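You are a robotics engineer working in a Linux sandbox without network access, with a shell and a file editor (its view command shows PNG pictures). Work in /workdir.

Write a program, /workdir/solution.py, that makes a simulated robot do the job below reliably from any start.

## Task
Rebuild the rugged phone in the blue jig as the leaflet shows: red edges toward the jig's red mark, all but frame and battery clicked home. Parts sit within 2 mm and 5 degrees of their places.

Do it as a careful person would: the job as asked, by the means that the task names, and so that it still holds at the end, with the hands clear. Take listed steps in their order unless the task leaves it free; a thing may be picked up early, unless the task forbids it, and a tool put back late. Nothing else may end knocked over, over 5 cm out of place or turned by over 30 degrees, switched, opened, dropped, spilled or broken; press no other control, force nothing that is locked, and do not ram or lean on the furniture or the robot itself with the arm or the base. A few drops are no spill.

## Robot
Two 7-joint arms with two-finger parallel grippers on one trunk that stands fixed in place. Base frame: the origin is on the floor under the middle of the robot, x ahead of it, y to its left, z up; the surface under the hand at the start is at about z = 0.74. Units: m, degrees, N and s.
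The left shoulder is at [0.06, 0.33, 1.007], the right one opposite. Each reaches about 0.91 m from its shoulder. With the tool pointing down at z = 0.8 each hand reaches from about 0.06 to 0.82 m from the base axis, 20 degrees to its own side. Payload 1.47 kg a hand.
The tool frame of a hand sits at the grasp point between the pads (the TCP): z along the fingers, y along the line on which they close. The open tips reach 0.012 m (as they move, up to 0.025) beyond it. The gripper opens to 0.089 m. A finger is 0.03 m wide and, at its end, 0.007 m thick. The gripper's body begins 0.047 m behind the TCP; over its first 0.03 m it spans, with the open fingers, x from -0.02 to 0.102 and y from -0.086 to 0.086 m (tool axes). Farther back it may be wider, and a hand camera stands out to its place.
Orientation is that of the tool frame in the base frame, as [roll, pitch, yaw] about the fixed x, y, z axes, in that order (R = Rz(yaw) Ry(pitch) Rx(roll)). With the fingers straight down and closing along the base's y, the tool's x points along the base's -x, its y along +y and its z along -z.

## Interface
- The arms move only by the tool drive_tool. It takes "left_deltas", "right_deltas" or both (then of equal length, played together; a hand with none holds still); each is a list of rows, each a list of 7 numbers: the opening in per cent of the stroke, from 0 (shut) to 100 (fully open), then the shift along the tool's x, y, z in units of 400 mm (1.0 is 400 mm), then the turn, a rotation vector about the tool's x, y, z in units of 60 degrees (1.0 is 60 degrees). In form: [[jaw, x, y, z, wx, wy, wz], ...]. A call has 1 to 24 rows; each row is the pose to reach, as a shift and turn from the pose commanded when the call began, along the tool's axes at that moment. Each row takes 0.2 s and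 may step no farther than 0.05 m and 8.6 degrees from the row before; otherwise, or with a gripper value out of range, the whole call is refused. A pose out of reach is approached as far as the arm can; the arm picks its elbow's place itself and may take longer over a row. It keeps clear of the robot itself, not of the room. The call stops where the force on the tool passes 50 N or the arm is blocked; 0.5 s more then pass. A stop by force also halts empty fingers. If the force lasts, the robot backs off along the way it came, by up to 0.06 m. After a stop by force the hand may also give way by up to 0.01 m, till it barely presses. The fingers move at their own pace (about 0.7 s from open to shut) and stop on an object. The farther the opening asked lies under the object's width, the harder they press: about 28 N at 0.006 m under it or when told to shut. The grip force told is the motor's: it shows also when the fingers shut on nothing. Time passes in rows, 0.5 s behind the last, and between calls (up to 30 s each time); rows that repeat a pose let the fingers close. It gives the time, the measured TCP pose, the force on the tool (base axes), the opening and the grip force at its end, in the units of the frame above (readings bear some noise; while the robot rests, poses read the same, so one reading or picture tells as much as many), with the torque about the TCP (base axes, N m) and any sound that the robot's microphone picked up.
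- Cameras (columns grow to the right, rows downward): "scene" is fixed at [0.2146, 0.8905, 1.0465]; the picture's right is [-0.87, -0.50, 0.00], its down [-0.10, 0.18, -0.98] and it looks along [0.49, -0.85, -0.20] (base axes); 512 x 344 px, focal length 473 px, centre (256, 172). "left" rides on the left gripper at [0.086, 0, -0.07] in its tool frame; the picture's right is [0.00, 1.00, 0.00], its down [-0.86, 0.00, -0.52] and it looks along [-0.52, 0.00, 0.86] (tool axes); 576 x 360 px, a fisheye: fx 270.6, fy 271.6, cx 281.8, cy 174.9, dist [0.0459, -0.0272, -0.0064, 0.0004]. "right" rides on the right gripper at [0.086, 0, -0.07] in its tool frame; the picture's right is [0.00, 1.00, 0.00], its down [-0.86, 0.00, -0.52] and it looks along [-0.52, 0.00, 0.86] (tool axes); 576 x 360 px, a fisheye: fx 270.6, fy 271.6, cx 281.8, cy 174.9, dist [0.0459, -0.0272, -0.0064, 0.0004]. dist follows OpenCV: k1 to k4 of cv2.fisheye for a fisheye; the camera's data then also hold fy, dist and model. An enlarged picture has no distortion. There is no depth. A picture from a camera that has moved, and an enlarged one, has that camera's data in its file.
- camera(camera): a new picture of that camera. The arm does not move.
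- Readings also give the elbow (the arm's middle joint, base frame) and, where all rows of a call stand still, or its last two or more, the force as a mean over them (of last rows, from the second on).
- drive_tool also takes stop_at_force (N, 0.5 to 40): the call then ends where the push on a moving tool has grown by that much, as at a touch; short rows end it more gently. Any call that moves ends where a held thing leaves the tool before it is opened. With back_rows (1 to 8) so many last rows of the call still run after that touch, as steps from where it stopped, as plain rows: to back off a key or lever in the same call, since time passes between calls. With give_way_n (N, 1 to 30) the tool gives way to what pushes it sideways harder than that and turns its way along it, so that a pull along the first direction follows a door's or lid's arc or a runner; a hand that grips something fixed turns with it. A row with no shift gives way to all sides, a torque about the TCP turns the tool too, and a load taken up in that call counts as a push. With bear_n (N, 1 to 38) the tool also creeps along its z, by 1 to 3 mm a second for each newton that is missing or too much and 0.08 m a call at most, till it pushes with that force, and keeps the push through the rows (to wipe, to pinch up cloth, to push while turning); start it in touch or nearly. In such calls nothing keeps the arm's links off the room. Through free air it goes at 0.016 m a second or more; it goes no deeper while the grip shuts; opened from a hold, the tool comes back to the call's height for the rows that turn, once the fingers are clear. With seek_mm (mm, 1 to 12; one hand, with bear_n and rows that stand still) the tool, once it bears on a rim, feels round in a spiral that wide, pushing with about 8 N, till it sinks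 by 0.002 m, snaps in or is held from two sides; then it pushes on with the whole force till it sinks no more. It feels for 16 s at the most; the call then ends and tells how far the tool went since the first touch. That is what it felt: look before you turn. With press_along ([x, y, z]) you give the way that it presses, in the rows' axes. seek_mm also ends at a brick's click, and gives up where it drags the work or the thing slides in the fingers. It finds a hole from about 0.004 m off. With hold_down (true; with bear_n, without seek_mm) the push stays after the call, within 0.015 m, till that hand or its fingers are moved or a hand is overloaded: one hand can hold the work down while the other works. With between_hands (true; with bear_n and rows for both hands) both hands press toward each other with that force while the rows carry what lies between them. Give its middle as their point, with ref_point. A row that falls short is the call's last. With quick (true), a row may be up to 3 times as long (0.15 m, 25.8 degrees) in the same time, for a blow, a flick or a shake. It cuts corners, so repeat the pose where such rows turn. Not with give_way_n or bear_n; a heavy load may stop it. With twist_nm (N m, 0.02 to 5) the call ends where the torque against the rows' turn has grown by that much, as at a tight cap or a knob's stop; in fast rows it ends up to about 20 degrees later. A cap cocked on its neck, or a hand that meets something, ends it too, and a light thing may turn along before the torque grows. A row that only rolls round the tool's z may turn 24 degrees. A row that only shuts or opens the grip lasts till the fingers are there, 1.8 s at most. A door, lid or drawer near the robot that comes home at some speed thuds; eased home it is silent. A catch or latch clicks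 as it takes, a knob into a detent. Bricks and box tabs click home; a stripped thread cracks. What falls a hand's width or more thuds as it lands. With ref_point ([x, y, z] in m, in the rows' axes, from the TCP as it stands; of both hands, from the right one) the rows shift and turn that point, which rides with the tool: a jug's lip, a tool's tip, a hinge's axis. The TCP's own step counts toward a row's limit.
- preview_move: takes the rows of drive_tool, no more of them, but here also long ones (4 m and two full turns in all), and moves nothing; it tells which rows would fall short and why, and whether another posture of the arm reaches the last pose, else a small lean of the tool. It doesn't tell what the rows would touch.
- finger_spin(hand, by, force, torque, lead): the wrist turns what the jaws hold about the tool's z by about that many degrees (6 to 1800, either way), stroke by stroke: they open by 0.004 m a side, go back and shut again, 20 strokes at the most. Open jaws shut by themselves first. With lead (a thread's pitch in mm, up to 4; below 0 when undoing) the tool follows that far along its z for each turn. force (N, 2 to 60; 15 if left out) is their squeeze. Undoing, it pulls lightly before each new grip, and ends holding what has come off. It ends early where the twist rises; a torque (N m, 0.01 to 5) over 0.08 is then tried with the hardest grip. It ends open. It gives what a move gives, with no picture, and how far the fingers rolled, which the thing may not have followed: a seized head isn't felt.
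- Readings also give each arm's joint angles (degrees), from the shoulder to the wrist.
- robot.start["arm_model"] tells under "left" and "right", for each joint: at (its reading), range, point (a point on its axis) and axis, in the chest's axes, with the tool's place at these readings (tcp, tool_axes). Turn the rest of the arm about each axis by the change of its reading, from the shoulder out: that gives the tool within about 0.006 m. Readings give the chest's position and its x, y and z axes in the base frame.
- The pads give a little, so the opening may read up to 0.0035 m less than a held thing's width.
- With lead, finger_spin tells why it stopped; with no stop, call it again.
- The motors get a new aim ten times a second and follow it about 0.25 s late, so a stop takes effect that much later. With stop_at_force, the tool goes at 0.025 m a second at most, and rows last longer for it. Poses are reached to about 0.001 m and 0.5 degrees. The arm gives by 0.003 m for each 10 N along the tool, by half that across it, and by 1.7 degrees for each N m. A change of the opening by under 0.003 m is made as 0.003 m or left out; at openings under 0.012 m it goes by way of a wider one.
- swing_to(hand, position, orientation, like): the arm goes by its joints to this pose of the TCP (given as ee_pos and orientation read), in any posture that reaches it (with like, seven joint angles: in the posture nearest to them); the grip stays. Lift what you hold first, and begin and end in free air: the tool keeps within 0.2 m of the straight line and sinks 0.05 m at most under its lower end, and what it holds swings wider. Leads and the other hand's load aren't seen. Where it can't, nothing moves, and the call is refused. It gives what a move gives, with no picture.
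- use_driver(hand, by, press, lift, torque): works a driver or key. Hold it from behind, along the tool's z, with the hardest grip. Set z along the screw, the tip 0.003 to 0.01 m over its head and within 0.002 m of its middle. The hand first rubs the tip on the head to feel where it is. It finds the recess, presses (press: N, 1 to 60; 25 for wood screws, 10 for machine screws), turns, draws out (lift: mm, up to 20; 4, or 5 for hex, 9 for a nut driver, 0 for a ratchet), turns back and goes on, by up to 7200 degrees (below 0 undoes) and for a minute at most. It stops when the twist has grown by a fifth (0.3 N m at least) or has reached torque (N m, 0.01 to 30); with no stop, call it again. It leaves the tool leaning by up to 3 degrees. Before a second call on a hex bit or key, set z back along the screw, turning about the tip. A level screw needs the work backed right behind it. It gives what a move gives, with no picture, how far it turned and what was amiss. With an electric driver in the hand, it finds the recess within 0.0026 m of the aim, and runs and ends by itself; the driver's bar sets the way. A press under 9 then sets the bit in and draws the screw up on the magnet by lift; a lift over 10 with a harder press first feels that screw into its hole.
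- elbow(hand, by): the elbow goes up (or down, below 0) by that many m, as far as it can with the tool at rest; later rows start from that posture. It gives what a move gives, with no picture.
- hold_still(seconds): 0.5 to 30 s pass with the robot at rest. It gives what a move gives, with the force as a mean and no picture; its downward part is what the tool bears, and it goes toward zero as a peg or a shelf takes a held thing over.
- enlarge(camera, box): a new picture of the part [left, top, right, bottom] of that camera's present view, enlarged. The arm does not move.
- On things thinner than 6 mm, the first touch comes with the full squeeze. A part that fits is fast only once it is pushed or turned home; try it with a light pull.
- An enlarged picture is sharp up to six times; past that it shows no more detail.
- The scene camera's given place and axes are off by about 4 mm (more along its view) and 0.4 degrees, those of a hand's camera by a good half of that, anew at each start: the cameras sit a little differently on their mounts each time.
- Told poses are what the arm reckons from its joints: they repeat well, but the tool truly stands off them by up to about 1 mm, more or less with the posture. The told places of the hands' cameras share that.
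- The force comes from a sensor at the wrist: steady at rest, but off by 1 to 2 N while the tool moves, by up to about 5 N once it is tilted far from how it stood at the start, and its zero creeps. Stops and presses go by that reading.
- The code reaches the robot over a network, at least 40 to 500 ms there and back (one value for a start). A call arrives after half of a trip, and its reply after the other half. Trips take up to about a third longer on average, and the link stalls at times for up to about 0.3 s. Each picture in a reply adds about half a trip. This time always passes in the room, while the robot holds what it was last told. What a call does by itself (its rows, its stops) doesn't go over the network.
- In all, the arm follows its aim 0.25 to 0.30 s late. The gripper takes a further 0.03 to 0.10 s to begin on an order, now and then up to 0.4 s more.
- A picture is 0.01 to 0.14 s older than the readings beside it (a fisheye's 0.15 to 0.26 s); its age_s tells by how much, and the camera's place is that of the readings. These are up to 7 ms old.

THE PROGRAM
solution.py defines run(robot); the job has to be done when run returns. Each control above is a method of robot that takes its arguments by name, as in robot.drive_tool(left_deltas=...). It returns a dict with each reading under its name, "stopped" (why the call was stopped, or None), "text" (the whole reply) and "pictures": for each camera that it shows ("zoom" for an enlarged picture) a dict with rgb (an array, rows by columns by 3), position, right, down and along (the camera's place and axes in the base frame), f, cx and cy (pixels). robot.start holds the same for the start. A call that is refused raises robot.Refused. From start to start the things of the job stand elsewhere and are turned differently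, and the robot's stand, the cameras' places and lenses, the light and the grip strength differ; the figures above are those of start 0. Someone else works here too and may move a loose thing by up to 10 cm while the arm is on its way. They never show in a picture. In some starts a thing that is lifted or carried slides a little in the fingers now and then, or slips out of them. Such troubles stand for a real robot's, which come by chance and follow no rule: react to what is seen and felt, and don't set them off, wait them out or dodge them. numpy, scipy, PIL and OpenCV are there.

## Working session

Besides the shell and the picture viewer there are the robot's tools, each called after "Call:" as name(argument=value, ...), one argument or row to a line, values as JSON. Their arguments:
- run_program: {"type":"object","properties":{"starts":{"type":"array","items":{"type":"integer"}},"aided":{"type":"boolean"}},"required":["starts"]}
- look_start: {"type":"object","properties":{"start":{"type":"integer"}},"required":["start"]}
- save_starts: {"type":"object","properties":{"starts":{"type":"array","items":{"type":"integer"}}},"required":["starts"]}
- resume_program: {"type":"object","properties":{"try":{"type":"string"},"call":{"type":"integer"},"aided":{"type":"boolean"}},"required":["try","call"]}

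Start 0 reads:
clock: 0.0
left_ee_pos: [0.4029, 0.3502, 1.0409]
left_orientation: [-180.0, 0.0, 180.0]
left_force: [0.0, 0.0, 0.0]
left_wrist_torque: [0.0, 0.0, 0.0]
left_grip_width: 0.0887
left_grasp_force: 0.1
left_joint angles: [-59.7, -38.9, 41.9, 128.7, 25.0, 83.0, 151.9]
left_elbow: [0.0132, 0.1801, 1.2601]
right_ee_pos: [0.3909, -0.025, 1.0629]
right_orientation: [-180.0, 0.0, -180.0]
right_force: [0.0, 0.0, 0.0]
right_wrist_torque: [0.0, 0.0, 0.0]
right_grip_width: 0.0887
right_grasp_force: 0.1
right_joint angles: [80.2, -7.1, -35.1, 107.5, -4.1, 78.4, -133.9]
right_elbow: [0.0912, -0.329, 1.303]
chest position: [0.0002, -0.0, 1.0071]
chest axes: [[1.0, -0.0002, 0.0], [0.0002, 1.0, 0.0], [0.0, 0.0, 1.0]]
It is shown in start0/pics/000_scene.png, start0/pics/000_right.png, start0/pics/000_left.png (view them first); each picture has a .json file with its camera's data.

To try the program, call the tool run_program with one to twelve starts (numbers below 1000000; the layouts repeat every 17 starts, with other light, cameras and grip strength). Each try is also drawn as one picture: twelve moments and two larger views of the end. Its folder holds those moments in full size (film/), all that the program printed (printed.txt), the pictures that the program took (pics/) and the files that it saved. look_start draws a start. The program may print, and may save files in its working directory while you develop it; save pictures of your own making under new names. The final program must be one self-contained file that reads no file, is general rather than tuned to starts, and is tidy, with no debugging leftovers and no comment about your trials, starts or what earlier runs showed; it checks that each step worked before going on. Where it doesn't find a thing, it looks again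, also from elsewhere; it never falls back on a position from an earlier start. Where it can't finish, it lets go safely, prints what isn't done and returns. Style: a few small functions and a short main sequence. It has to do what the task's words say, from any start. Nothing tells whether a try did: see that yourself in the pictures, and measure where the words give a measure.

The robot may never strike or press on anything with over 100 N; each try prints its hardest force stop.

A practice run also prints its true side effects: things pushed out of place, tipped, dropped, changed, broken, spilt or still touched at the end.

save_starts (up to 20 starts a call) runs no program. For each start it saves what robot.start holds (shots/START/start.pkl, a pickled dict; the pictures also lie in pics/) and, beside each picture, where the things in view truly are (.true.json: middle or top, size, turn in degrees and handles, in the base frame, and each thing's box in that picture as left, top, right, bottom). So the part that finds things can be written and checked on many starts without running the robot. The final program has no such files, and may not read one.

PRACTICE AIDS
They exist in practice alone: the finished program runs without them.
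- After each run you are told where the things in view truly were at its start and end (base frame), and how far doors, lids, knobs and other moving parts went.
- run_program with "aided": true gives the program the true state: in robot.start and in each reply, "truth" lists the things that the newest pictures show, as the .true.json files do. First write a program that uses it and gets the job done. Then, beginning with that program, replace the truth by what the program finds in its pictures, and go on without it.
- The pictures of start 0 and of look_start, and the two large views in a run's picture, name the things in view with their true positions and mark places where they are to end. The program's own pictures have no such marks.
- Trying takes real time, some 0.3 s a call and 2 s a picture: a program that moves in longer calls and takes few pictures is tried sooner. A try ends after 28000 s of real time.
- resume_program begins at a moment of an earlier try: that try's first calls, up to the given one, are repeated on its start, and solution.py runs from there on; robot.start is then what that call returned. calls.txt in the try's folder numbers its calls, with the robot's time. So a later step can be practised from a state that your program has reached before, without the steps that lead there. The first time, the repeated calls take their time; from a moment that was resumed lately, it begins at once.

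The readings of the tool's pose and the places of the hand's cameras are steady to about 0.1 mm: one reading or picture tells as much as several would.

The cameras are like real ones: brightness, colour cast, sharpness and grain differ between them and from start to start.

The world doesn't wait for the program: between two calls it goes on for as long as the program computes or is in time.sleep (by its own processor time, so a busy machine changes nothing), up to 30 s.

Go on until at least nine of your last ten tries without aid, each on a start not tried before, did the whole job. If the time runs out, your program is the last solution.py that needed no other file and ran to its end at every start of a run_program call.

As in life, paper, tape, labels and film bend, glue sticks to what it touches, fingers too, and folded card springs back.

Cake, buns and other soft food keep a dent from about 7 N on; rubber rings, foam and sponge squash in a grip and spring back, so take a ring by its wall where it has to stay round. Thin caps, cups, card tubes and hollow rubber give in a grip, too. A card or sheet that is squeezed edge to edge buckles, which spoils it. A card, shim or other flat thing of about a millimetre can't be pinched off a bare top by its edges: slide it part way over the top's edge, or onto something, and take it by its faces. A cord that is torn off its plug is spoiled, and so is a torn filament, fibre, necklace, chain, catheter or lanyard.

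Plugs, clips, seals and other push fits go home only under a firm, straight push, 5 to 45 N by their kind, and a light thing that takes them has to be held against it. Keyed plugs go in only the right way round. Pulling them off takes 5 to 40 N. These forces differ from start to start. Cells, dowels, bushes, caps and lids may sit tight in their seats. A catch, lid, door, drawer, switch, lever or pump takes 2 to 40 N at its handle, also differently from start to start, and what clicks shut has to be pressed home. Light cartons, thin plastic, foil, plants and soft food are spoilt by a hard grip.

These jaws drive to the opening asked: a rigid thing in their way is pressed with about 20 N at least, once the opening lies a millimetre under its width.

```bash
cd /workdir; ls -laR . | head -50; for f in start0/pics/*.json; do echo $f; cat $f; echo; done; nproc; free -g; python3 -c "import cv2,scipy,numpy;print(cv2.__version__,scipy.__version__,numpy.__version__)"
```

```text
.:
total 16
drwxr-xr-x  4 agent agent 4096 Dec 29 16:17 .
drwxr-xr-x 22 root  root  4096 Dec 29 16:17 ..
drwxr-xr-x  2 agent agent 4096 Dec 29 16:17 pics
drwxr-xr-x  3 agent agent 4096 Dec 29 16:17 start0

./pics:
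total 8
drwxr-xr-x 2 agent agent 4096 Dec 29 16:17 .
drwxr-xr-x 4 agent agent 4096 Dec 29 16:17 ..

./start0:
total 12
drwxr-xr-x 3 agent agent 4096 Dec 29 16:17 .
drwxr-xr-x 4 agent agent 4096 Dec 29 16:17 ..
drwxr-xr-x 2 agent agent 4096 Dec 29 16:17 pics

./start0/pics:
total 876
drwxr-xr-x 2 agent agent   4096 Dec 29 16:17 .
drwxr-xr-x 3 agent agent   4096 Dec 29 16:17 ..
-rw-r--r-- 1 agent agent    271 Jan  1  1970 000_left.json
-rw-r--r-- 1 agent agent 263387 Jan  1  1970 000_left.png
-rw-r--r-- 1 agent agent    273 Jan  1  1970 000_right.json
-rw-r--r-- 1 agent agent 286477 Jan  1  1970 000_right.png
-rw-r--r-- 1 agent agent    198 Jan  1  1970 000_scene.json
-rw-r--r-- 1 agent agent 321707 Jan  1  1970 000_scene.png
start0/pics/000_left.json
{"position": [0.3168, 0.3503, 1.1112], "right": [0.0028, 1.0, -0.0], "down": [0.8562, -0.0024, 0.5166], "along": [0.5166, -0.0014, -0.8562], "f": 270.6, "cx": 281.8, "cy": 174.9, "fy": 271.6, "dist": [0.0459, -0.0272, -0.0064, 0.0004], "model": "fisheye", "age_s": 0.202}
start0/pics/000_right.json
{"position": [0.3055, -0.025, 1.1331], "right": [0.002, 1.0, -0.0001], "down": [0.8566, -0.0017, 0.5159], "along": [0.5159, -0.0011, -0.8566], "f": 270.6, "cx": 281.8, "cy": 174.9, "fy": 271.6, "dist": [0.0459, -0.0272, -0.0064, 0.0004], "model": "fisheye", "age_s": 0.179}
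start0/pics/000_scene.json
{"position": [0.2146, 0.8905, 1.0465], "right": [-0.8681, -0.4963, 0.0], "down": [-0.1007, 0.1762, -0.9792], "along": [0.486, -0.8501, -0.2029], "f": 472.6, "cx": 256.0, "cy": 172.0, "age_s": 0.109}
2
               total        used        free      shared  buff/cache   available
Mem:               3           0           3           0           0           3
Swap:              0           0           0
4.12.0 1.16.1 2.3.5
```

View /workdir/start0/pics/000_scene.png

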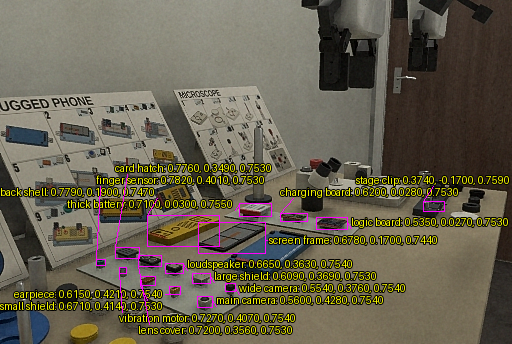

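View /workdir/start0/pics/000_right.png

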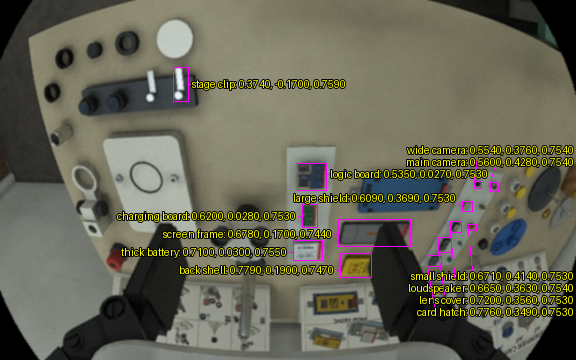

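View /workdir/start0/pics/000_left.png

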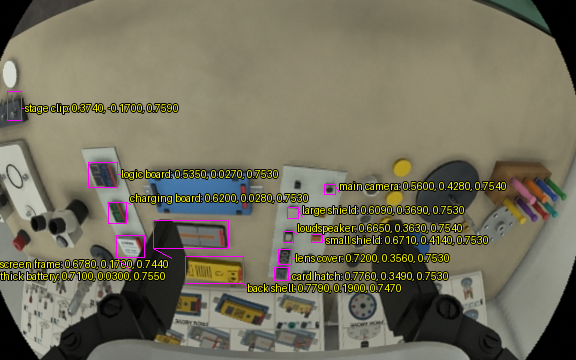

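Call:
save_starts(
  starts=[0,1,2,3,4,5,6,7,8,9,10,11,12,13,14,15,16],
)

```text
shots/0: start.pkl, pics/000_scene.true.json, pics/000_right.true.json, pics/000_left.true.json
shots/1: start.pkl, pics/000_scene.true.json, pics/000_right.true.json, pics/000_left.true.json
shots/2: start.pkl, pics/000_scene.true.json, pics/000_right.true.json, pics/000_left.true.json
shots/3: start.pkl, pics/000_scene.true.json, pics/000_right.true.json, pics/000_left.true.json
shots/4: start.pkl, pics/000_scene.true.json, pics/000_right.true.json, pics/000_left.true.json
shots/5: start.pkl, pics/000_scene.true.json, pics/000_right.true.json, pics/000_left.true.json
shots/6: start.pkl, pics/000_scene.true.json, pics/000_right.true.json, pics/000_left.true.json
shots/7: start.pkl, pics/000_scene.true.json, pics/000_right.true.json, pics/000_left.true.json
shots/8: start.pkl, pics/000_scene.true.json, pics/000_right.true.json, pics/000_left.true.json
shots/9: start.pkl, pics/000_scene.true.json, pics/000_right.true.json, pics/000_left.true.json
shots/10: start.pkl, pics/000_scene.true.json, pics/000_right.true.json, pics/000_left.true.json
shots/11: start.pkl, pics/000_scene.true.json, pics/000_right.true.json, pics/000_left.true.json
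shots/12: start.pkl, pics/000_scene.true.json, pics/000_right.true.json, pics/000_left.true.json
shots/13: start.pkl, pics/000_scene.true.json, pics/000_right.true.json, pics/000_left.true.json
shots/14: start.pkl, pics/000_scene.true.json, pics/000_right.true.json, pics/000_left.true.json
shots/15: start.pkl, pics/000_scene.true.json, pics/000_right.true.json, pics/000_left.true.json
shots/16: start.pkl, pics/000_scene.true.json, pics/000_right.true.json, pics/000_left.true.json
```

Call:
look_start(
  start=1,
)

```text
clock: 0.0
left_ee_pos: [0.3983, 0.5022, 1.0559]
left_orientation: [-180.0, 0.1, 180.0]
left_force: [0.0, 0.0, 0.0]
left_wrist_torque: [0.0, 0.0, 0.0]
left_grip_width: 0.0888
left_grasp_force: 0.0
left_joint angles: [-32.4, -19.5, 4.6, 121.9, 1.6, 77.5, 151.5]
left_elbow: [0.0209, 0.3001, 1.3008]
right_ee_pos: [0.3907, 0.0272, 1.0608]
right_orientation: [-180.0, 0.0, -180.0]
right_force: [0.0, 0.0, 0.0]
right_wrist_torque: [0.0, 0.0, 0.0]
right_grip_width: 0.0888
right_grasp_force: 0.0
right_joint angles: [41.8, 1.4, 5.5, 99.9, -0.1, 78.7, -132.7]
right_elbow: [0.1009, -0.287, 1.2992]
chest position: [0.0001, -0.0001, 1.007]
chest axes: [[1.0, -0.0002, 0.0], [0.0002, 1.0, 0.0], [0.0, 0.0, 1.0]]
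pictures: runs/002_start1/pics/000_scene.png, runs/002_start1/pics/000_right.png, runs/002_start1/pics/000_left.png
```

```bash
cd /workdir; ls shots/0 shots/0/pics; cat shots/0/pics/000_scene.true.json; echo; python3 -c "
import pickle
s=pickle.load(open('shots/0/start.pkl','rb'))
for k,v in s.items():
    if k=='pictures':
        for c,p in v.items(): print(c,{a:(b if a!='rgb' else b.shape) for a,b in p.items()})
    else: print(k,v)
"
```

```text
shots/0:
pics
start.pkl

shots/0/pics:
000_left.json
000_left.png
000_left.true.json
000_right.json
000_right.png
000_right.true.json
000_scene.json
000_scene.png
000_scene.true.json
{"time_s": 0.0, "things": [{"name": "screen frame", "centre": [0.678, 0.17, 0.744], "size": [0.148, 0.06, 0.008], "yaw": -92.0, "tilt": 0, "foot_top_z": [0.74, 0.748], "box": [198, 222, 265, 253]}, {"name": "thick battery", "centre": [0.71, 0.03, 0.755], "size": [0.056, 0.05, 0.009], "yaw": -89.0, "tilt": 0, "foot_top_z": [0.751, 0.76], "box": [239, 203, 271, 216]}, {"name": "logic board", "centre": [0.535, 0.027, 0.753], "size": [0.048, 0.05, 0.005], "yaw": -89.0, "tilt": 0, "foot_top_z": [0.751, 0.756], "box": [316, 217, 347, 229]}, {"name": "charging board", "centre": [0.62, 0.028, 0.753], "size": [0.026, 0.05, 0.005], "yaw": -89.0, "tilt": 0, "foot_top_z": [0.751, 0.756], "box": [280, 213, 307, 221]}, {"name": "main camera", "centre": [0.56, 0.428, 0.754], "size": [0.014, 0.014, 0.006], "yaw": -97.0, "tilt": 0, "foot_top_z": [0.751, 0.757], "box": [197, 296, 212, 307]}, {"name": "wide camera", "centre": [0.554, 0.376, 0.754], "size": [0.01, 0.01, 0.006], "yaw": -97.0, "tilt": 0, "foot_top_z": [0.751, 0.757], "box": [225, 283, 235, 291]}, {"name": "earpiece", "centre": [0.615, 0.421, 0.754], "size": [0.013, 0.008, 0.006], "yaw": -97.0, "tilt":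 0, "foot_top_z": [0.751, 0.757], "box": [169, 286, 180, 294]}, {"name": "large shield", "centre": [0.609, 0.369, 0.753], "size": [0.018, 0.02, 0.004], "yaw": -97.0, "tilt": 0, "foot_top_z": [0.751, 0.755], "box": [192, 273, 210, 283]}, {"name": "small shield", "centre": [0.671, 0.414, 0.753], "size": [0.018, 0.012, 0.004], "yaw": -97.0, "tilt": 0, "foot_top_z": [0.751, 0.755], "box": [140, 276, 155, 285]}, {"name": "loudspeaker", "centre": [0.665, 0.363, 0.754], "size": [0.016, 0.022, 0.006], "yaw": -97.0, "tilt": 0, "foot_top_z": [0.751, 0.757], "box": [165, 263, 183, 273]}, {"name": "vibration motor", "centre": [0.727, 0.407, 0.754], "size": [0.01, 0.01, 0.005], "yaw": -97.0, "tilt": 0, "foot_top_z": [0.751, 0.756], "box": [119, 267, 126, 273]}, {"name": "back shell", "centre": [0.779, 0.19, 0.747], "size": [0.148, 0.06, 0.015], "yaw": -95.0, "tilt": 0, "foot_top_z": [0.74, 0.755], "box": [147, 215, 219, 246]}, {"name": "lens cover", "centre": [0.72, 0.356, 0.753], "size": [0.02, 0.036, 0.004], "yaw": -97.0, "tilt": 0, "foot_top_z": [0.751, 0.755], "box": [138, 255, 161, 266]}, {"name": "finger sensor", "centre": [0.782, 0.401, 0.753], "size": [0.013, 0.013, 0.005], "yaw": -97.0, "tilt": 0, "foot_top_z": [0.751, 0.756], "box": [96, 259, 105, 265]}, {"name": "card hatch", "centre": [0.776, 0.349, 0.753], "size": [0.024, 0.034, 0.004], "yaw": -97.0, "tilt": 0, "foot_top_z": [0.751, 0.755], "box": [115, 247, 139, 258]}, {"name": "stage clip", "centre": [0.374, -0.17, 0.759], "size": [0.044, 0.013, 0.022], "yaw": 180.0, "tilt": 0, "foot_top_z": [0.748, 0.77], "box": [423, 201, 444, 211]}]}
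stopped None
text clock: 0.0
left_ee_pos: [0.4029, 0.3502, 1.0409]
left_orientation: [-180.0, 0.0, 180.0]
left_force: [0.0, 0.0, 0.0]
left_wrist_torque: [0.0, 0.0, 0.0]
left_grip_width: 0.0887
left_grasp_force: 0.1
left_joint angles: [-59.7, -38.9, 41.9, 128.7, 25.0, 83.0, 151.9]
left_elbow: [0.0132, 0.1801, 1.2601]
right_ee_pos: [0.3909, -0.025, 1.0629]
right_orientation: [-180.0, 0.0, -180.0]
right_force: [0.0, 0.0, 0.0]
right_wrist_torque: [0.0, 0.0, 0.0]
right_grip_width: 0.0887
right_grasp_force: 0.1
right_joint angles: [80.2, -7.1, -35.1, 107.5, -4.1, 78.4, -133.9]
right_elbow: [0.0912, -0.329, 1.303]
chest position: [0.0002, -0.0, 1.0071]
chest axes: [[1.0, -0.0002, 0.0], [0.0002, 1.0, 0.0], [0.0, 0.0, 1.0]]
clock 0.0
left_ee_pos [0.4029, 0.3502, 1.0409]
left_orientation [-180.0, 0.0, 180.0]
left_force [0.0, 0.0, 0.0]
left_wrist_torque [0.0, 0.0, 0.0]
left_grip_width 0.0887
left_grasp_force 0.1
left_joint angles [-59.7, -38.9, 41.9, 128.7, 25.0, 83.0, 151.9]
left_elbow [0.0132, 0.1801, 1.2601]
right_ee_pos [0.3909, -0.025, 1.0629]
right_orientation [-180.0, 0.0, -180.0]
right_force [0.0, 0.0, 0.0]
right_wrist_torque [0.0, 0.0, 0.0]
right_grip_width 0.0887
right_grasp_force 0.1
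right_joint angles [80.2, -7.1, -35.1, 107.5, -4.1, 78.4, -133.9]
right_elbow [0.0912, -0.329, 1.303]
chest position [0.0002, -0.0, 1.0071]
chest axes [[1.0, -0.0002, 0.0], [0.0002, 1.0, 0.0], [0.0, 0.0, 1.0]]
scene {'position': array([0.2146, 0.8905, 1.0465]), 'right': array([-0.8681, -0.4963,  0.    ]), 'down': array([-0.1007,  0.1762, -0.9792]), 'along': array([ 0.486 , -0.8501, -0.2029]), 'f': 472.6, 'cx': 256.0, 'cy': 172.0, 'age_s': 0.109, 'rgb': (344, 512, 3)}
right {'position': array([ 0.3055, -0.025 ,  1.1331]), 'right': array([ 2.e-03,  1.e+00, -1.e-04]), 'down': array([ 0.8566, -0.0017,  0.5159]), 'along': array([ 0.5159, -0.0011, -0.8566]), 'f': 270.6, 'cx': 281.8, 'cy': 174.9, 'fy': 271.6, 'dist': array([ 0.0459, -0.0272, -0.0064,  0.0004]), 'model': 'fisheye', 'age_s': 0.179, 'rgb': (360, 576, 3)}
left {'position': array([0.3168, 0.3503, 1.1112]), 'right': array([ 0.0028,  1.    , -0.    ]), 'down': array([ 0.8562, -0.0024,  0.5166]), 'along': array([ 0.5166, -0.0014, -0.8562]), 'f': 270.6, 'cx': 281.8, 'cy': 174.9, 'fy': 271.6, 'dist': array([ 0.0459, -0.0272, -0.0064,  0.0004]), 'model': 'fisheye', 'age_s': 0.202, 'rgb': (360, 576, 3)}
arm_model {'left': {'at': [-59.69, -38.86, 41.88, 128.67, 24.97, 83.01, 151.95], 'range': [[-175.0, 175.0], [-116.0, 118.0], [-175.0, 175.0], [-3.0, 181.0], [-175.0, 175.0], [-95.0, 178.0], [-175.0, 175.0]], 'point': [[0.06, 0.33, 0.0], [0.06, 0.33, 0.0], [-0.0328, 0.1713, 0.2281], [0.0128, 0.1799, 0.2527], [0.3359, 0.3147, 0.2807], [0.3359, 0.3147, 0.2807], [0.403, 0.3504, 0.1837]], 'axis': [[0.0, 0.0, -1.0], [-0.8633, 0.5046, 0.0], [0.3166, 0.5417, -0.7786], [-0.3805, 0.8245, 0.4189], [-0.8762, -0.4662, 0.1218], [-0.4698, 0.8828, -0.0001], [0.0, 0.0002, 1.0]], 'slides': [False, False, False, False, False, False, False], 'tcp':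 [0.403, 0.3504, 0.0339], 'tool_axes': [[-1.0, 0.0006, 0.0], [0.0006, 1.0, -0.0002], [0.0, -0.0002, -1.0]]}, 'right': {'at': [80.18, -7.11, -35.11, 107.5, -4.15, 78.39, -133.89], 'range': [[-175.0, 175.0], [-116.0, 118.0], [-175.0, 175.0], [-3.0, 181.0], [-175.0, 175.0], [-95.0, 178.0], [-175.0, 175.0]], 'point': [[0.06, -0.33, 0.0], [0.06, -0.33, 0.0], [0.0538, -0.3657, 0.2907], [0.0908, -0.3289, 0.2961], [0.3382, -0.0798, 0.3026], [0.3382, -0.0798, 0.3026], [0.3909, -0.025, 0.2056]], 'axis': [[0.0, 0.0, 1.0], [-0.9853, 0.1705, 0.0], [-0.0211, -0.1219, 0.9923], [-0.7087, 0.7019, 0.0712], [0.6789, 0.7059, -0.2018], [-0.7207, 0.6932, 0.0003], [-0.0006, -0.0002, -1.0]], 'slides': [False, False, False, False, False, False, False], 'tcp': [0.3908, -0.025, 0.0558], 'tool_axes': [[-1.0, -0.0001, 0.0006], [-0.0001, 1.0, -0.0002], [-0.0006, -0.0002, -1.0]]}}
```

View /workdir/runs/002_start1/pics/000_scene.png

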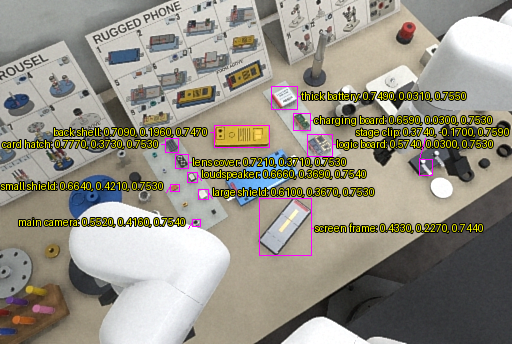

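```bash
cd /workdir; python3 -c "
import json,glob,pickle
for s in range(17):
    T={}
    for f in glob.glob(f'shots/{s}/pics/*.true.json'):
        for t in json.load(open(f))['things']: T[t['name']]=t
    st=pickle.load(open(f'shots/{s}/start.pkl','rb'))
    print(s,st['pictures']['scene']['position'],st['left_ee_pos'],st['right_ee_pos'])
    for n,t in T.items(): print('   ',n,t['centre'],t['size'],t['yaw'], {k:v for k,v in t.items() if k not in ('name','centre','size','yaw','tilt','foot_top_z','box')} or '')
" | head -150
python3 -c "
from PIL import Image
W=Image.new('RGB',(512*4,344*5))
for s in range(17): W.paste(Image.open(f'shots/{s}/pics/000_scene.png'),(512*(s%4),344*(s//4)))
W.save('/tmp/a.png')"
```

```text
0 [0.2146 0.8905 1.0465] [0.4029, 0.3502, 1.0409] [0.3909, -0.025, 1.0629]
    screen frame [0.678, 0.17, 0.744] [0.148, 0.06, 0.008] -92.0 
    thick battery [0.71, 0.03, 0.755] [0.056, 0.05, 0.009] -89.0 
    logic board [0.535, 0.027, 0.753] [0.048, 0.05, 0.005] -89.0 
    charging board [0.62, 0.028, 0.753] [0.026, 0.05, 0.005] -89.0 
    main camera [0.56, 0.428, 0.754] [0.014, 0.014, 0.006] -97.0 
    wide camera [0.554, 0.376, 0.754] [0.01, 0.01, 0.006] -97.0 
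    earpiece [0.615, 0.421, 0.754] [0.013, 0.008, 0.006] -97.0 
    large shield [0.609, 0.369, 0.753] [0.018, 0.02, 0.004] -97.0 
    small shield [0.671, 0.414, 0.753] [0.018, 0.012, 0.004] -97.0 
    loudspeaker [0.665, 0.363, 0.754] [0.016, 0.022, 0.006] -97.0 
    vibration motor [0.727, 0.407, 0.754] [0.01, 0.01, 0.005] -97.0 
    back shell [0.779, 0.19, 0.747] [0.148, 0.06, 0.015] -95.0 
    lens cover [0.72, 0.356, 0.753] [0.02, 0.036, 0.004] -97.0 
    finger sensor [0.782, 0.401, 0.753] [0.013, 0.013, 0.005] -97.0 
    card hatch [0.776, 0.349, 0.753] [0.024, 0.034, 0.004] -97.0 
    stage clip [0.374, -0.17, 0.759] [0.044, 0.013, 0.022] 180.0 
1 [0.247  0.4218 1.7113] [0.3983, 0.5022, 1.0559] [0.3907, 0.0272, 1.0608]
    screen frame [0.433, 0.227, 0.744] [0.148, 0.06, 0.008] 110.0 
    thick battery [0.749, 0.031, 0.755] [0.056, 0.05, 0.009] -89.0 
    logic board [0.574, 0.03, 0.753] [0.048, 0.05, 0.005] -89.0 
    charging board [0.659, 0.03, 0.753] [0.026, 0.05, 0.005] -89.0 
    main camera [0.552, 0.416, 0.754] [0.014, 0.014, 0.006] -88.0 
    wide camera [0.554, 0.365, 0.754] [0.01, 0.01, 0.006] -88.0 
    large shield [0.61, 0.367, 0.753] [0.018, 0.02, 0.004] -88.0 
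    small shield [0.664, 0.421, 0.753] [0.018, 0.012, 0.004] -88.0 
    loudspeaker [0.666, 0.369, 0.754] [0.016, 0.022, 0.006] -88.0 
    back shell [0.709, 0.196, 0.747] [0.148, 0.06, 0.015] -119.0 
    lens cover [0.721, 0.371, 0.753] [0.02, 0.036, 0.004] -88.0 
    card hatch [0.777, 0.373, 0.753] [0.024, 0.034, 0.004] -88.0 
    pot lid [0.586, 0.55, 0.744] [0.031, 0.031, 0.009] -90.0 
    screw pot [0.556, 0.497, 0.752] [0.028, 0.028, 0.024] -90.0 
    stage clip [0.374, -0.17, 0.759] [0.044, 0.013, 0.022] 180.0 
2 [0.3496 0.0794 1.6775] [0.4885, 0.415, 0.9935] [0.4627, -0.0092, 1.0519]
    screen frame [0.687, 0.177, 0.744] [0.148, 0.06, 0.008] 100.0 
    thick battery [0.75, 0.03, 0.755] [0.056, 0.05, 0.009] -89.0 
    logic board [0.575, 0.028, 0.753] [0.048, 0.05, 0.005] -89.0 
    charging board [0.66, 0.029, 0.753] [0.026, 0.05, 0.005] -89.0 
    main camera [0.493, 0.412, 0.754] [0.014, 0.014, 0.006] -96.0 
    wide camera [0.488, 0.36, 0.754] [0.01, 0.01, 0.006] -96.0 
    earpiece [0.549, 0.406, 0.754] [0.013, 0.008, 0.006] -96.0 
    large shield [0.543, 0.354, 0.753] [0.018, 0.02, 0.004] -96.0 
    small shield [0.604, 0.4, 0.753] [0.018, 0.012, 0.004] -96.0 
    loudspeaker [0.599, 0.348, 0.754] [0.016, 0.022, 0.006] -96.0 
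    back shell [0.786, 0.195, 0.747] [0.148, 0.06, 0.015] -82.0 
    lens cover [0.655, 0.342, 0.753] [0.02, 0.036, 0.004] -96.0 
    finger sensor [0.716, 0.388, 0.753] [0.013, 0.013, 0.005] -96.0 
    card hatch [0.71, 0.336, 0.753] [0.024, 0.034, 0.004] -96.0 
    screw pot [0.556, 0.497, 0.752] [0.028, 0.028, 0.024] -90.0 
    long parts board [0.602, 0.374, 0.745] [0.104, 0.28, 0.011] -96.0 
3 [0.4171 0.0502 1.6765] [0.4762, 0.4245, 0.9963] [0.4625, -0.0193, 0.9927]
    screen frame [0.628, 0.201, 0.744] [0.148, 0.06, 0.008] -92.0 
    thick battery [0.692, 0.048, 0.755] [0.056, 0.05, 0.009] -83.0 
    logic board [0.518, 0.028, 0.753] [0.048, 0.05, 0.005] -83.0 
    charging board [0.603, 0.038, 0.753] [0.026, 0.05, 0.005] -83.0 
    main camera [0.484, 0.419, 0.754] [0.014, 0.014, 0.006] -96.0 
    wide camera [0.479, 0.367, 0.754] [0.01, 0.01, 0.006] -96.0 
    earpiece [0.54, 0.413, 0.754] [0.013, 0.008, 0.006] -96.0 
    large shield [0.535, 0.362, 0.753] [0.018, 0.02, 0.004] -96.0 
    small shield [0.596, 0.407, 0.753] [0.018, 0.012, 0.004] -96.0 
    loudspeaker [0.59, 0.356, 0.754] [0.016, 0.022, 0.006] -96.0 
    vibration motor [0.652, 0.401, 0.754] [0.01, 0.01, 0.005] -96.0 
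    back shell [0.721, 0.193, 0.747] [0.148, 0.06, 0.015] -81.0 
    lens cover [0.646, 0.35, 0.753] [0.02, 0.036, 0.004] -96.0 
    finger sensor [0.707, 0.396, 0.753] [0.013, 0.013, 0.005] -96.0 
    card hatch [0.702, 0.344, 0.753] [0.024, 0.034, 0.004] -96.0 
    microscope head [0.564, -0.085, 0.8] [0.096, 0.09, 0.119] -90.0 
4 [0.3845 0.9714 1.2284] [0.4357, 0.4696, 1.0176] [0.3907, 0.0266, 1.0568]
    screen frame [0.644, 0.23, 0.744] [0.148, 0.06, 0.008] -94.0 
    thick battery [0.682, 0.026, 0.755] [0.056, 0.05, 0.009] -94.0 
    logic board [0.508, 0.038, 0.753] [0.048, 0.05, 0.005] -94.0 
    charging board [0.593, 0.032, 0.753] [0.026, 0.05, 0.005] -94.0 
    main camera [0.439, 0.416, 0.754] [0.014, 0.014, 0.006] -91.0 
    wide camera [0.438, 0.364, 0.754] [0.01, 0.01, 0.006] -91.0 
    earpiece [0.495, 0.415, 0.754] [0.013, 0.008, 0.006] -91.0 
    large shield [0.494, 0.363, 0.753] [0.018, 0.02, 0.004] -91.0 
    small shield [0.551, 0.414, 0.753] [0.018, 0.012, 0.004] -91.0 
    loudspeaker [0.55, 0.362, 0.754] [0.016, 0.022, 0.006] -91.0 
    vibration motor [0.607, 0.413, 0.754] [0.01, 0.01, 0.005] -91.0 
    back shell [0.737, 0.209, 0.747] [0.148, 0.06, 0.015] -86.0 
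    lens cover [0.606, 0.361, 0.753] [0.02, 0.036, 0.004] -91.0 
    finger sensor [0.663, 0.412, 0.753] [0.013, 0.013, 0.005] -91.0 
    card hatch [0.662, 0.36, 0.753] [0.024, 0.034, 0.004] -91.0 
    screw pot [0.506, 0.497, 0.752] [0.028, 0.028, 0.024] -90.0 
5 [0.4993 0.8886 1.396 ] [0.3956, 0.3878, 1.0667] [0.3885, 0.0478, 1.0668]
    screen frame [0.692, 0.264, 0.744] [0.148, 0.06, 0.008] -91.0 
    thick battery [0.725, 0.079, 0.755] [0.056, 0.05, 0.009] -93.0 
    logic board [0.551, 0.089, 0.753] [0.048, 0.05, 0.005] -93.0 
    charging board [0.635, 0.085, 0.753] [0.026, 0.05, 0.005] -93.0 
    main camera [0.536, 0.48, 0.754] [0.014, 0.014, 0.006] -94.0 
    wide camera [0.533, 0.428, 0.754] [0.01, 0.01, 0.006] -94.0 
    earpiece [0.592, 0.476, 0.754] [0.013, 0.008, 0.006] -94.0 
    large shield [0.589, 0.424, 0.753] [0.018, 0.02, 0.004] -94.0 
    small shield [0.648, 0.472, 0.753] [0.018, 0.012, 0.004] -94.0 
    loudspeaker [0.645, 0.421, 0.754] [0.016, 0.022, 0.006] -94.0 
    vibration motor [0.704, 0.469, 0.754] [0.01, 0.01, 0.005] -94.0 
    back shell [0.78, 0.26, 0.747] [0.148, 0.06, 0.015] -90.0 
    lens cover [0.701, 0.417, 0.753] [0.02, 0.036, 0.004] -94.0 
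    finger sensor [0.76, 0.465, 0.753] [0.013, 0.013, 0.005] -94.0 
    card hatch [0.757, 0.414, 0.753] [0.024, 0.034, 0.004] -94.0 
    stage clip [0.374, -0.12, 0.759] [0.044, 0.013, 0.022] 180.0 
6 [0.2598 0.776  1.5027] [0.4307, 0.4605, 1.088] [0.4626, 0.0153, 1.0181]
    screen frame [0.418, 0.213, 0.744] [0.148, 0.06, 0.008] 59.0 
    thick battery [0.671, 0.028, 0.755] [0.056, 0.05, 0.009] -89.0 
    logic board [0.496, 0.025, 0.753] [0.048, 0.05, 0.005] -89.0 
    charging board [0.581, 0.026, 0.753] [0.026, 0.05, 0.005] -89.0 
    main camera [0.487, 0.429, 0.754] [0.014, 0.014, 0.006] -91.0 
    wide camera [0.487, 0.377, 0.754] [0.01, 0.01, 0.006] -91.0 
    earpiece [0.543, 0.428, 0.754] [0.013, 0.008, 0.006] -91.0 
    large shield [0.543, 0.376, 0.753] [0.018, 0.02, 0.004] -91.0 
    small shield [0.599, 0.428, 0.753] [0.018, 0.012, 0.004] -91.0 
    loudspeaker [0.599, 0.376, 0.754] [0.016, 0.022, 0.006] -91.0 
    back shell [0.712, 0.249, 0.747] [0.148, 0.06, 0.015] -95.0 
    lens cover [0.655, 0.375, 0.753] [0.02, 0.036, 0.004] -91.0 
    finger sensor [0.711, 0.426, 0.753] [0.013, 0.013, 0.005] -91.0 
    card hatch [0.711, 0.374, 0.753] [0.024, 0.034, 0.004] -91.0 
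    microscope head [0.564, -0.085, 0.8] [0.096, 0.09, 0.119] -90.0 
    narrow parts board [0.586, 0.026, 0.745] [0.08, 0.28, 0.011] -89.0 
7 [0.4026 0.9223 1.3184] [0.4152, 0.4882, 1.0768] [0.4626, 0.002, 1.0842]
    screen frame [0.646, 0.206, 0.744] [0.148, 0.06, 0.008] 87.0 
    thick battery [0.709, 0.039, 0.755] [0.056, 0.05, 0.009] -91.0 
    logic board [0.534, 0.041, 0.753] [0.048, 0.05, 0.005] -91.0 
    charging board [0.619, 0.04, 0.753] [0.026, 0.05, 0.005] -91.0 
    main camera [0.502, 0.411, 0.754] [0.014, 0.014, 0.006] -91.0 
    wide camera [0.501, 0.359, 0.754] [0.01, 0.01, 0.006] -91.0 
    earpiece [0.558, 0.41, 0.754] [0.013, 0.008, 0.006] -91.0 
    large shield [0.557, 0.358, 0.753] [0.018, 0.02, 0.004] -91.0 
    small shield [0.614, 0.409, 0.753] [0.018, 0.012, 0.004] -91.0 
    loudspeaker [0.613, 0.357, 0.754] [0.016, 0.022, 0.006] -91.0 
    vibration motor [0.67, 0.407, 0.754] [0.01, 0.01, 0.005] -91.0 
    back shell [0.728, 0.213, 0.747] [0.148, 0.06, 0.015] -91.0 
    lens cover [0.669, 0.356, 0.753] [0.02, 0.036, 0.004] -91.0 
    finger sensor [0.726, 0.406, 0.753] [0.013, 0.013, 0.005] -91.0 
    card hatch [0.725, 0.354, 0.753] [0.024, 0.034, 0.004] -91.0 
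    microscope head [0.564, -0.085, 0.8] [0.096, 0.09, 0.119] -90.0 
8 [0.4288 0.8267 1.4459] [0.4857, 0.4558, 1.0762] [0.4616, 0.0268, 0.9926]
    screen frame [0.694, 0.241, 0.744] [0.148, 0.06, 0.008] -80.0 
    thick battery [0.772, 0.087, 0.755] [0.056, 0.05, 0.009] -86.0 
    logic board [0.597, 0.074, 0.753] [0.048, 0.05, 0.005] -86.0 
    charging board [0.682, 0.08, 0.753] [0.026, 0.05, 0.005] -86.0 
    main camera [0.562, 0.483, 0.754] [0.014, 0.014, 0.006] -92.0 
    wide camera [0.56, 0.431, 0.754] [0.01, 0.01, 0.006] -92.0 
    earpiece [0.618, 0.482, 0.754] [0.013, 0.008, 0.006] -92.0 
    large shield [0.616, 0.43, 0.753] [0.018, 0.02, 0.004] -92.0 
    small shield [0.674, 0.48, 0.753] [0.018, 0.012, 0.004] -92.0 
    loudspeaker [0.672, 0.428, 0.754] [0.016, 0.022, 0.006] -92.0 
    back shell [0.796, 0.277, 0.747] [0.148, 0.06, 0.015] -96.0 
    lens cover [0.728, 0.426, 0.753] [0.02, 0.036, 0.004] -92.0 
    finger sensor [0.786, 0.477, 0.753] [0.013, 0.013, 0.005] -92.0 
    card hatch [0.784, 0.425, 0.753] [0.024, 0.034, 0.004] -92.0 Exception ignored on flushing sys.stdout:
BrokenPipeError: [Errno 32] Broken pipe
```

View /tmp/a.png

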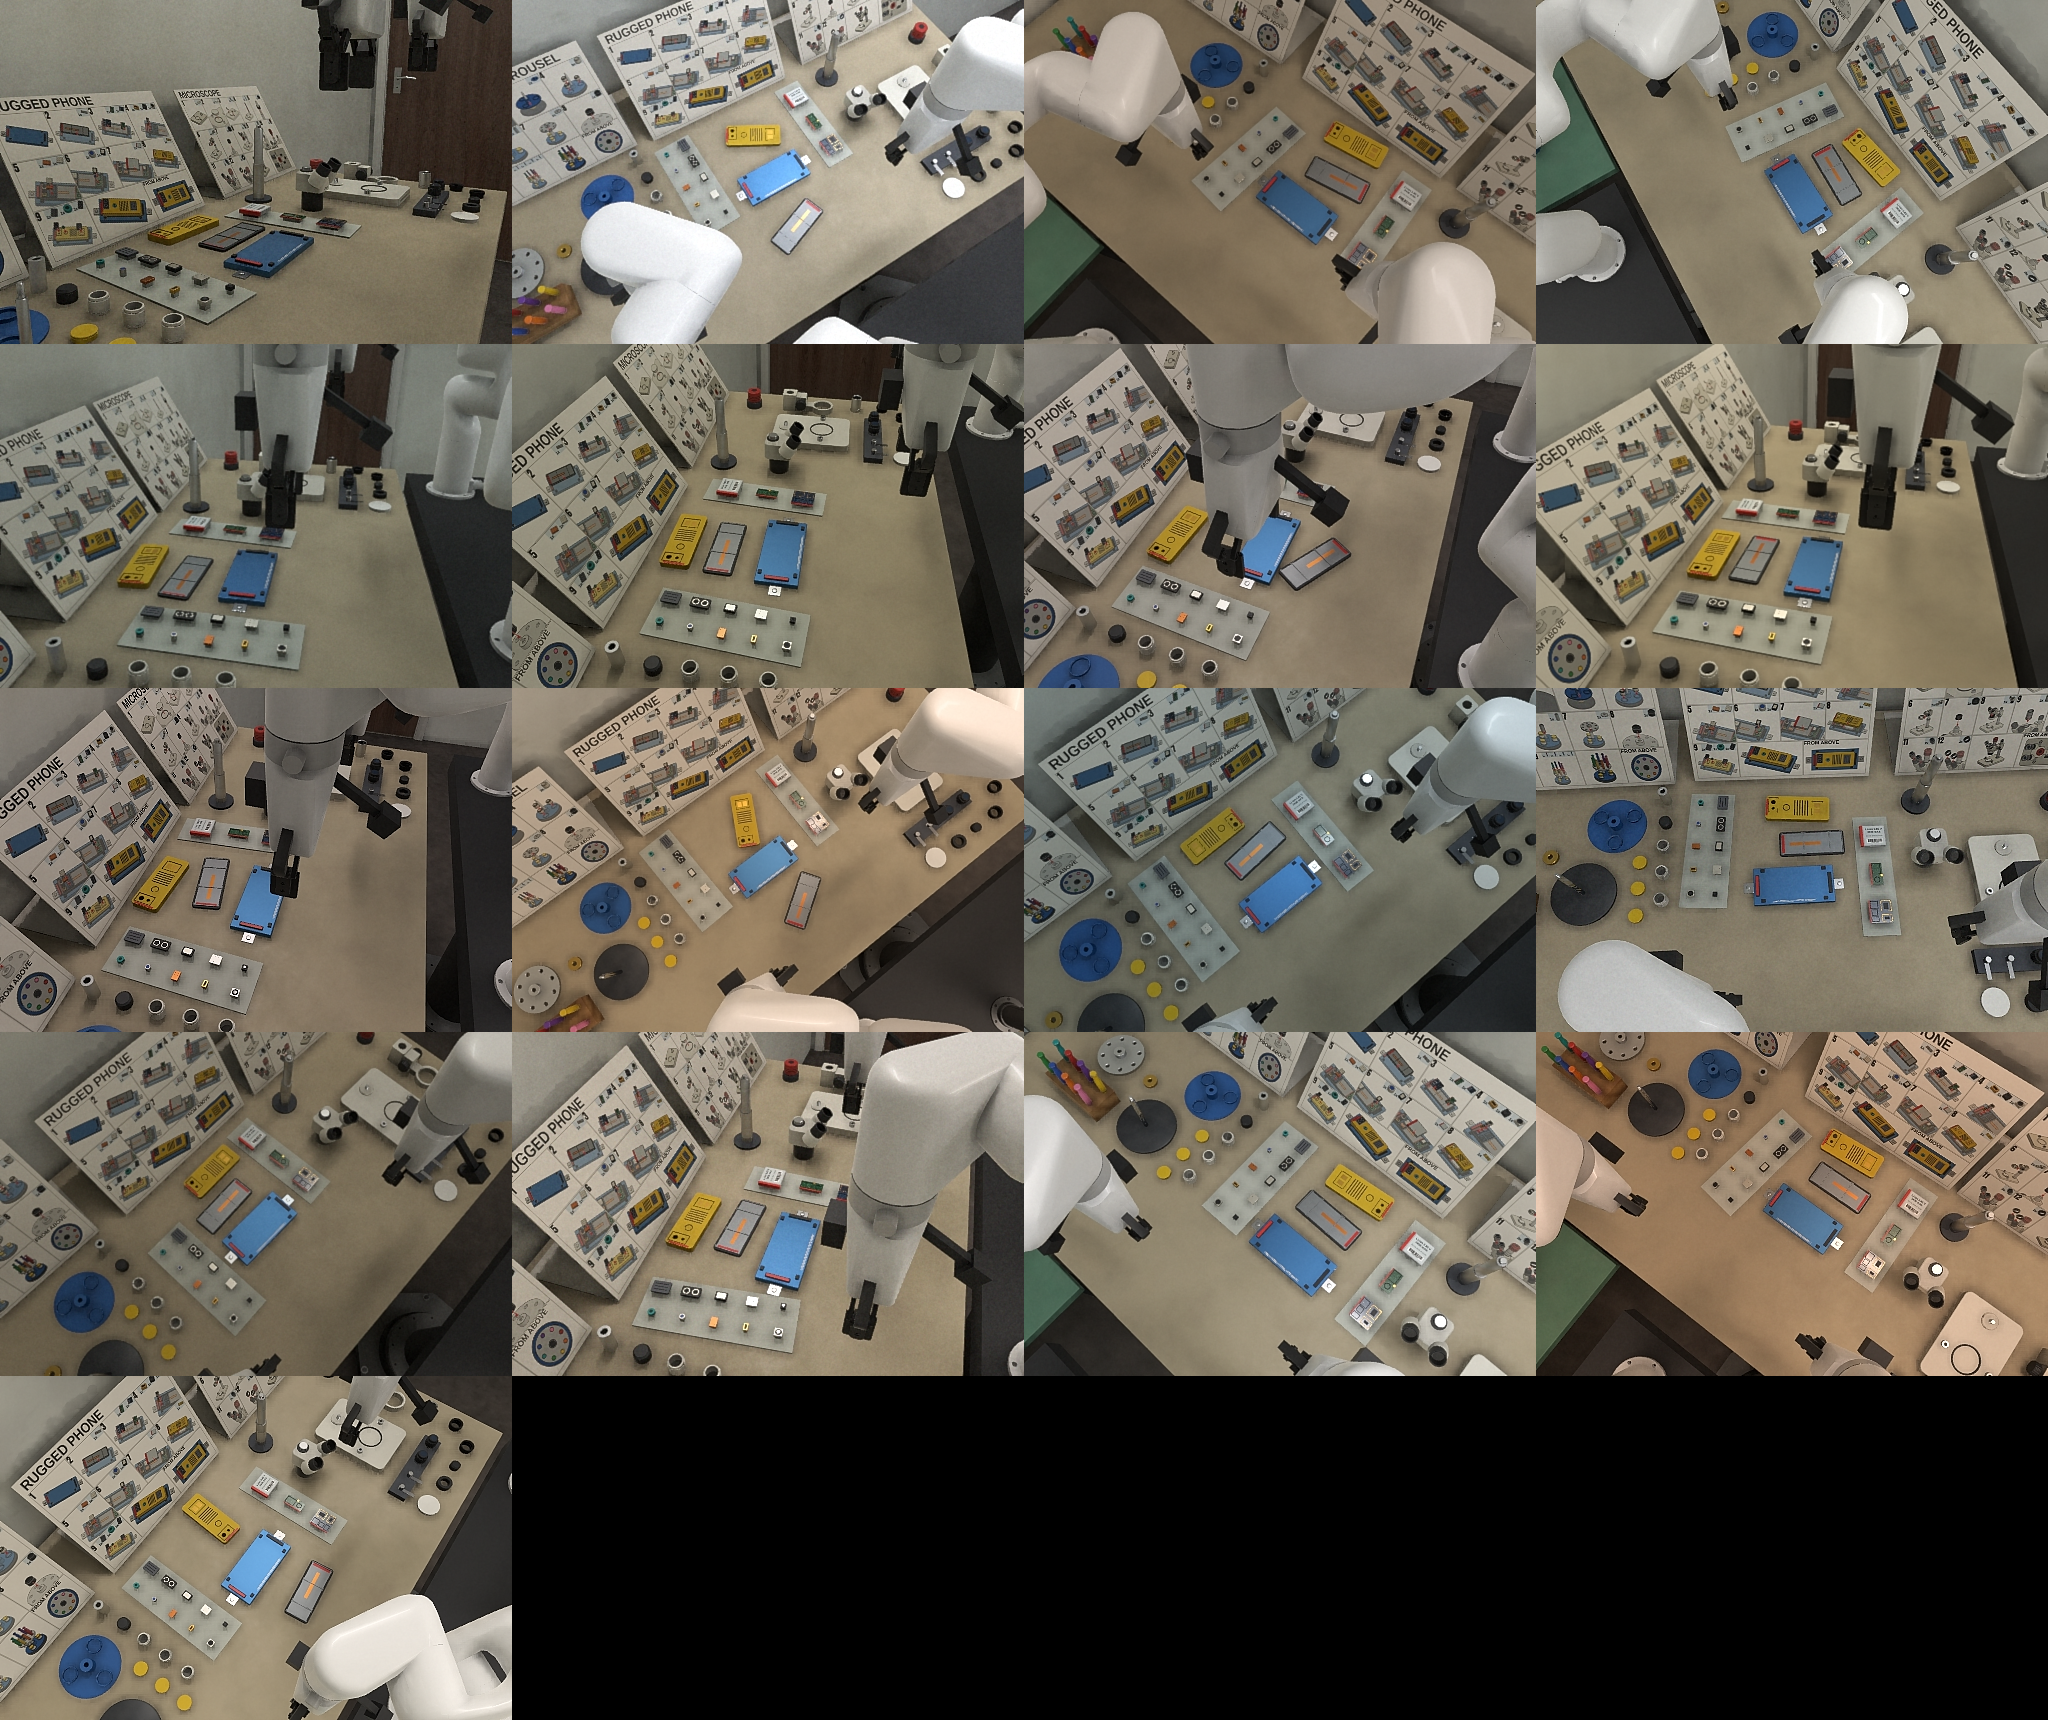

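```bash
mkdir -p /workdir/dev; cd /workdir; cat > dev/base.py <<'EOF'
import numpy as np, cv2, json
from scipy.spatial.transform import Rotation as Rot
from PIL import Image

def Rz(a): return Rot.from_euler('z',a,degrees=True).as_matrix()
DOWN=np.diag([-1.,1,-1])
def down(yaw=0,pitch=0):
    return Rz(yaw)@Rot.from_euler('y',pitch,degrees=True).as_matrix()@DOWN
class Arm:
    def __init__(s,robot,hand):
        s.r=robot;s.h=hand;s.last=robot.start
        s.p,s.R=s.meas(); s.jaw=min(100,robot.start[hand+'_grip_width']/0.089*100)
    def meas(s):
        return np.array(s.last[s.h+'_ee_pos']),Rot.from_euler('xyz',s.last[s.h+'_orientation'],degrees=True).as_matrix()
    def go(s,p=None,R=None,jaw=None,step=0.04,hold=0,**kw):
        p=s.p if p is None else np.array(p,float); R=s.R if R is None else R
        jaw=s.jaw if jaw is None else jaw
        d=s.R.T@(p-s.p); w=Rot.from_matrix(s.R.T@R).as_rotvec(degrees=True)
        n=int(max(1,np.ceil(np.linalg.norm(d)/step),np.ceil(np.linalg.norm(w)/8)))
        if n+hold>24:
            s.go(s.p+(p-s.p)/2,s.R@Rot.from_rotvec(w/2,degrees=True).as_matrix(),jaw,step,**kw)
            return s.go(p,R,jaw,step,hold,**kw)
        rows=[[float(jaw),*(d*min(1,(i+1)/n)/0.4),*(w*min(1,(i+1)/n)/60)] for i in range(n+hold)]
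        s.last=s.r.drive_tool(**{s.h+'_deltas':[[float(x) for x in r] for r in rows]},**kw)
        s.jaw=jaw
        if s.last['stopped']: s.p,s.R=s.meas()
        else: s.p,s.R=p,R
        return s.last
def save(pic,name): Image.fromarray(pic['rgb']).save(name)
EOF
cat dev/base.py > solution.py; cat >> solution.py <<'EOF'
def run(robot):
    L=Arm(robot,'left')
    print(robot.start.get('truth'))
    r=L.go([0.66,0.27,0.98],down(0,-35),hold=2); print(r['text'], list(r['pictures']))
    for box in ([0,0,576,360],[140,40,430,220],[140,40,290,140],[280,40,430,140],[140,120,290,220],[280,120,430,220]):
        z=robot.enlarge(camera='left',box=box); print(z['text']); print({k:(v if k!='rgb' else v.shape) for k,v in z['pictures']['zoom'].items()})
EOF
```

```text
(no output)
```

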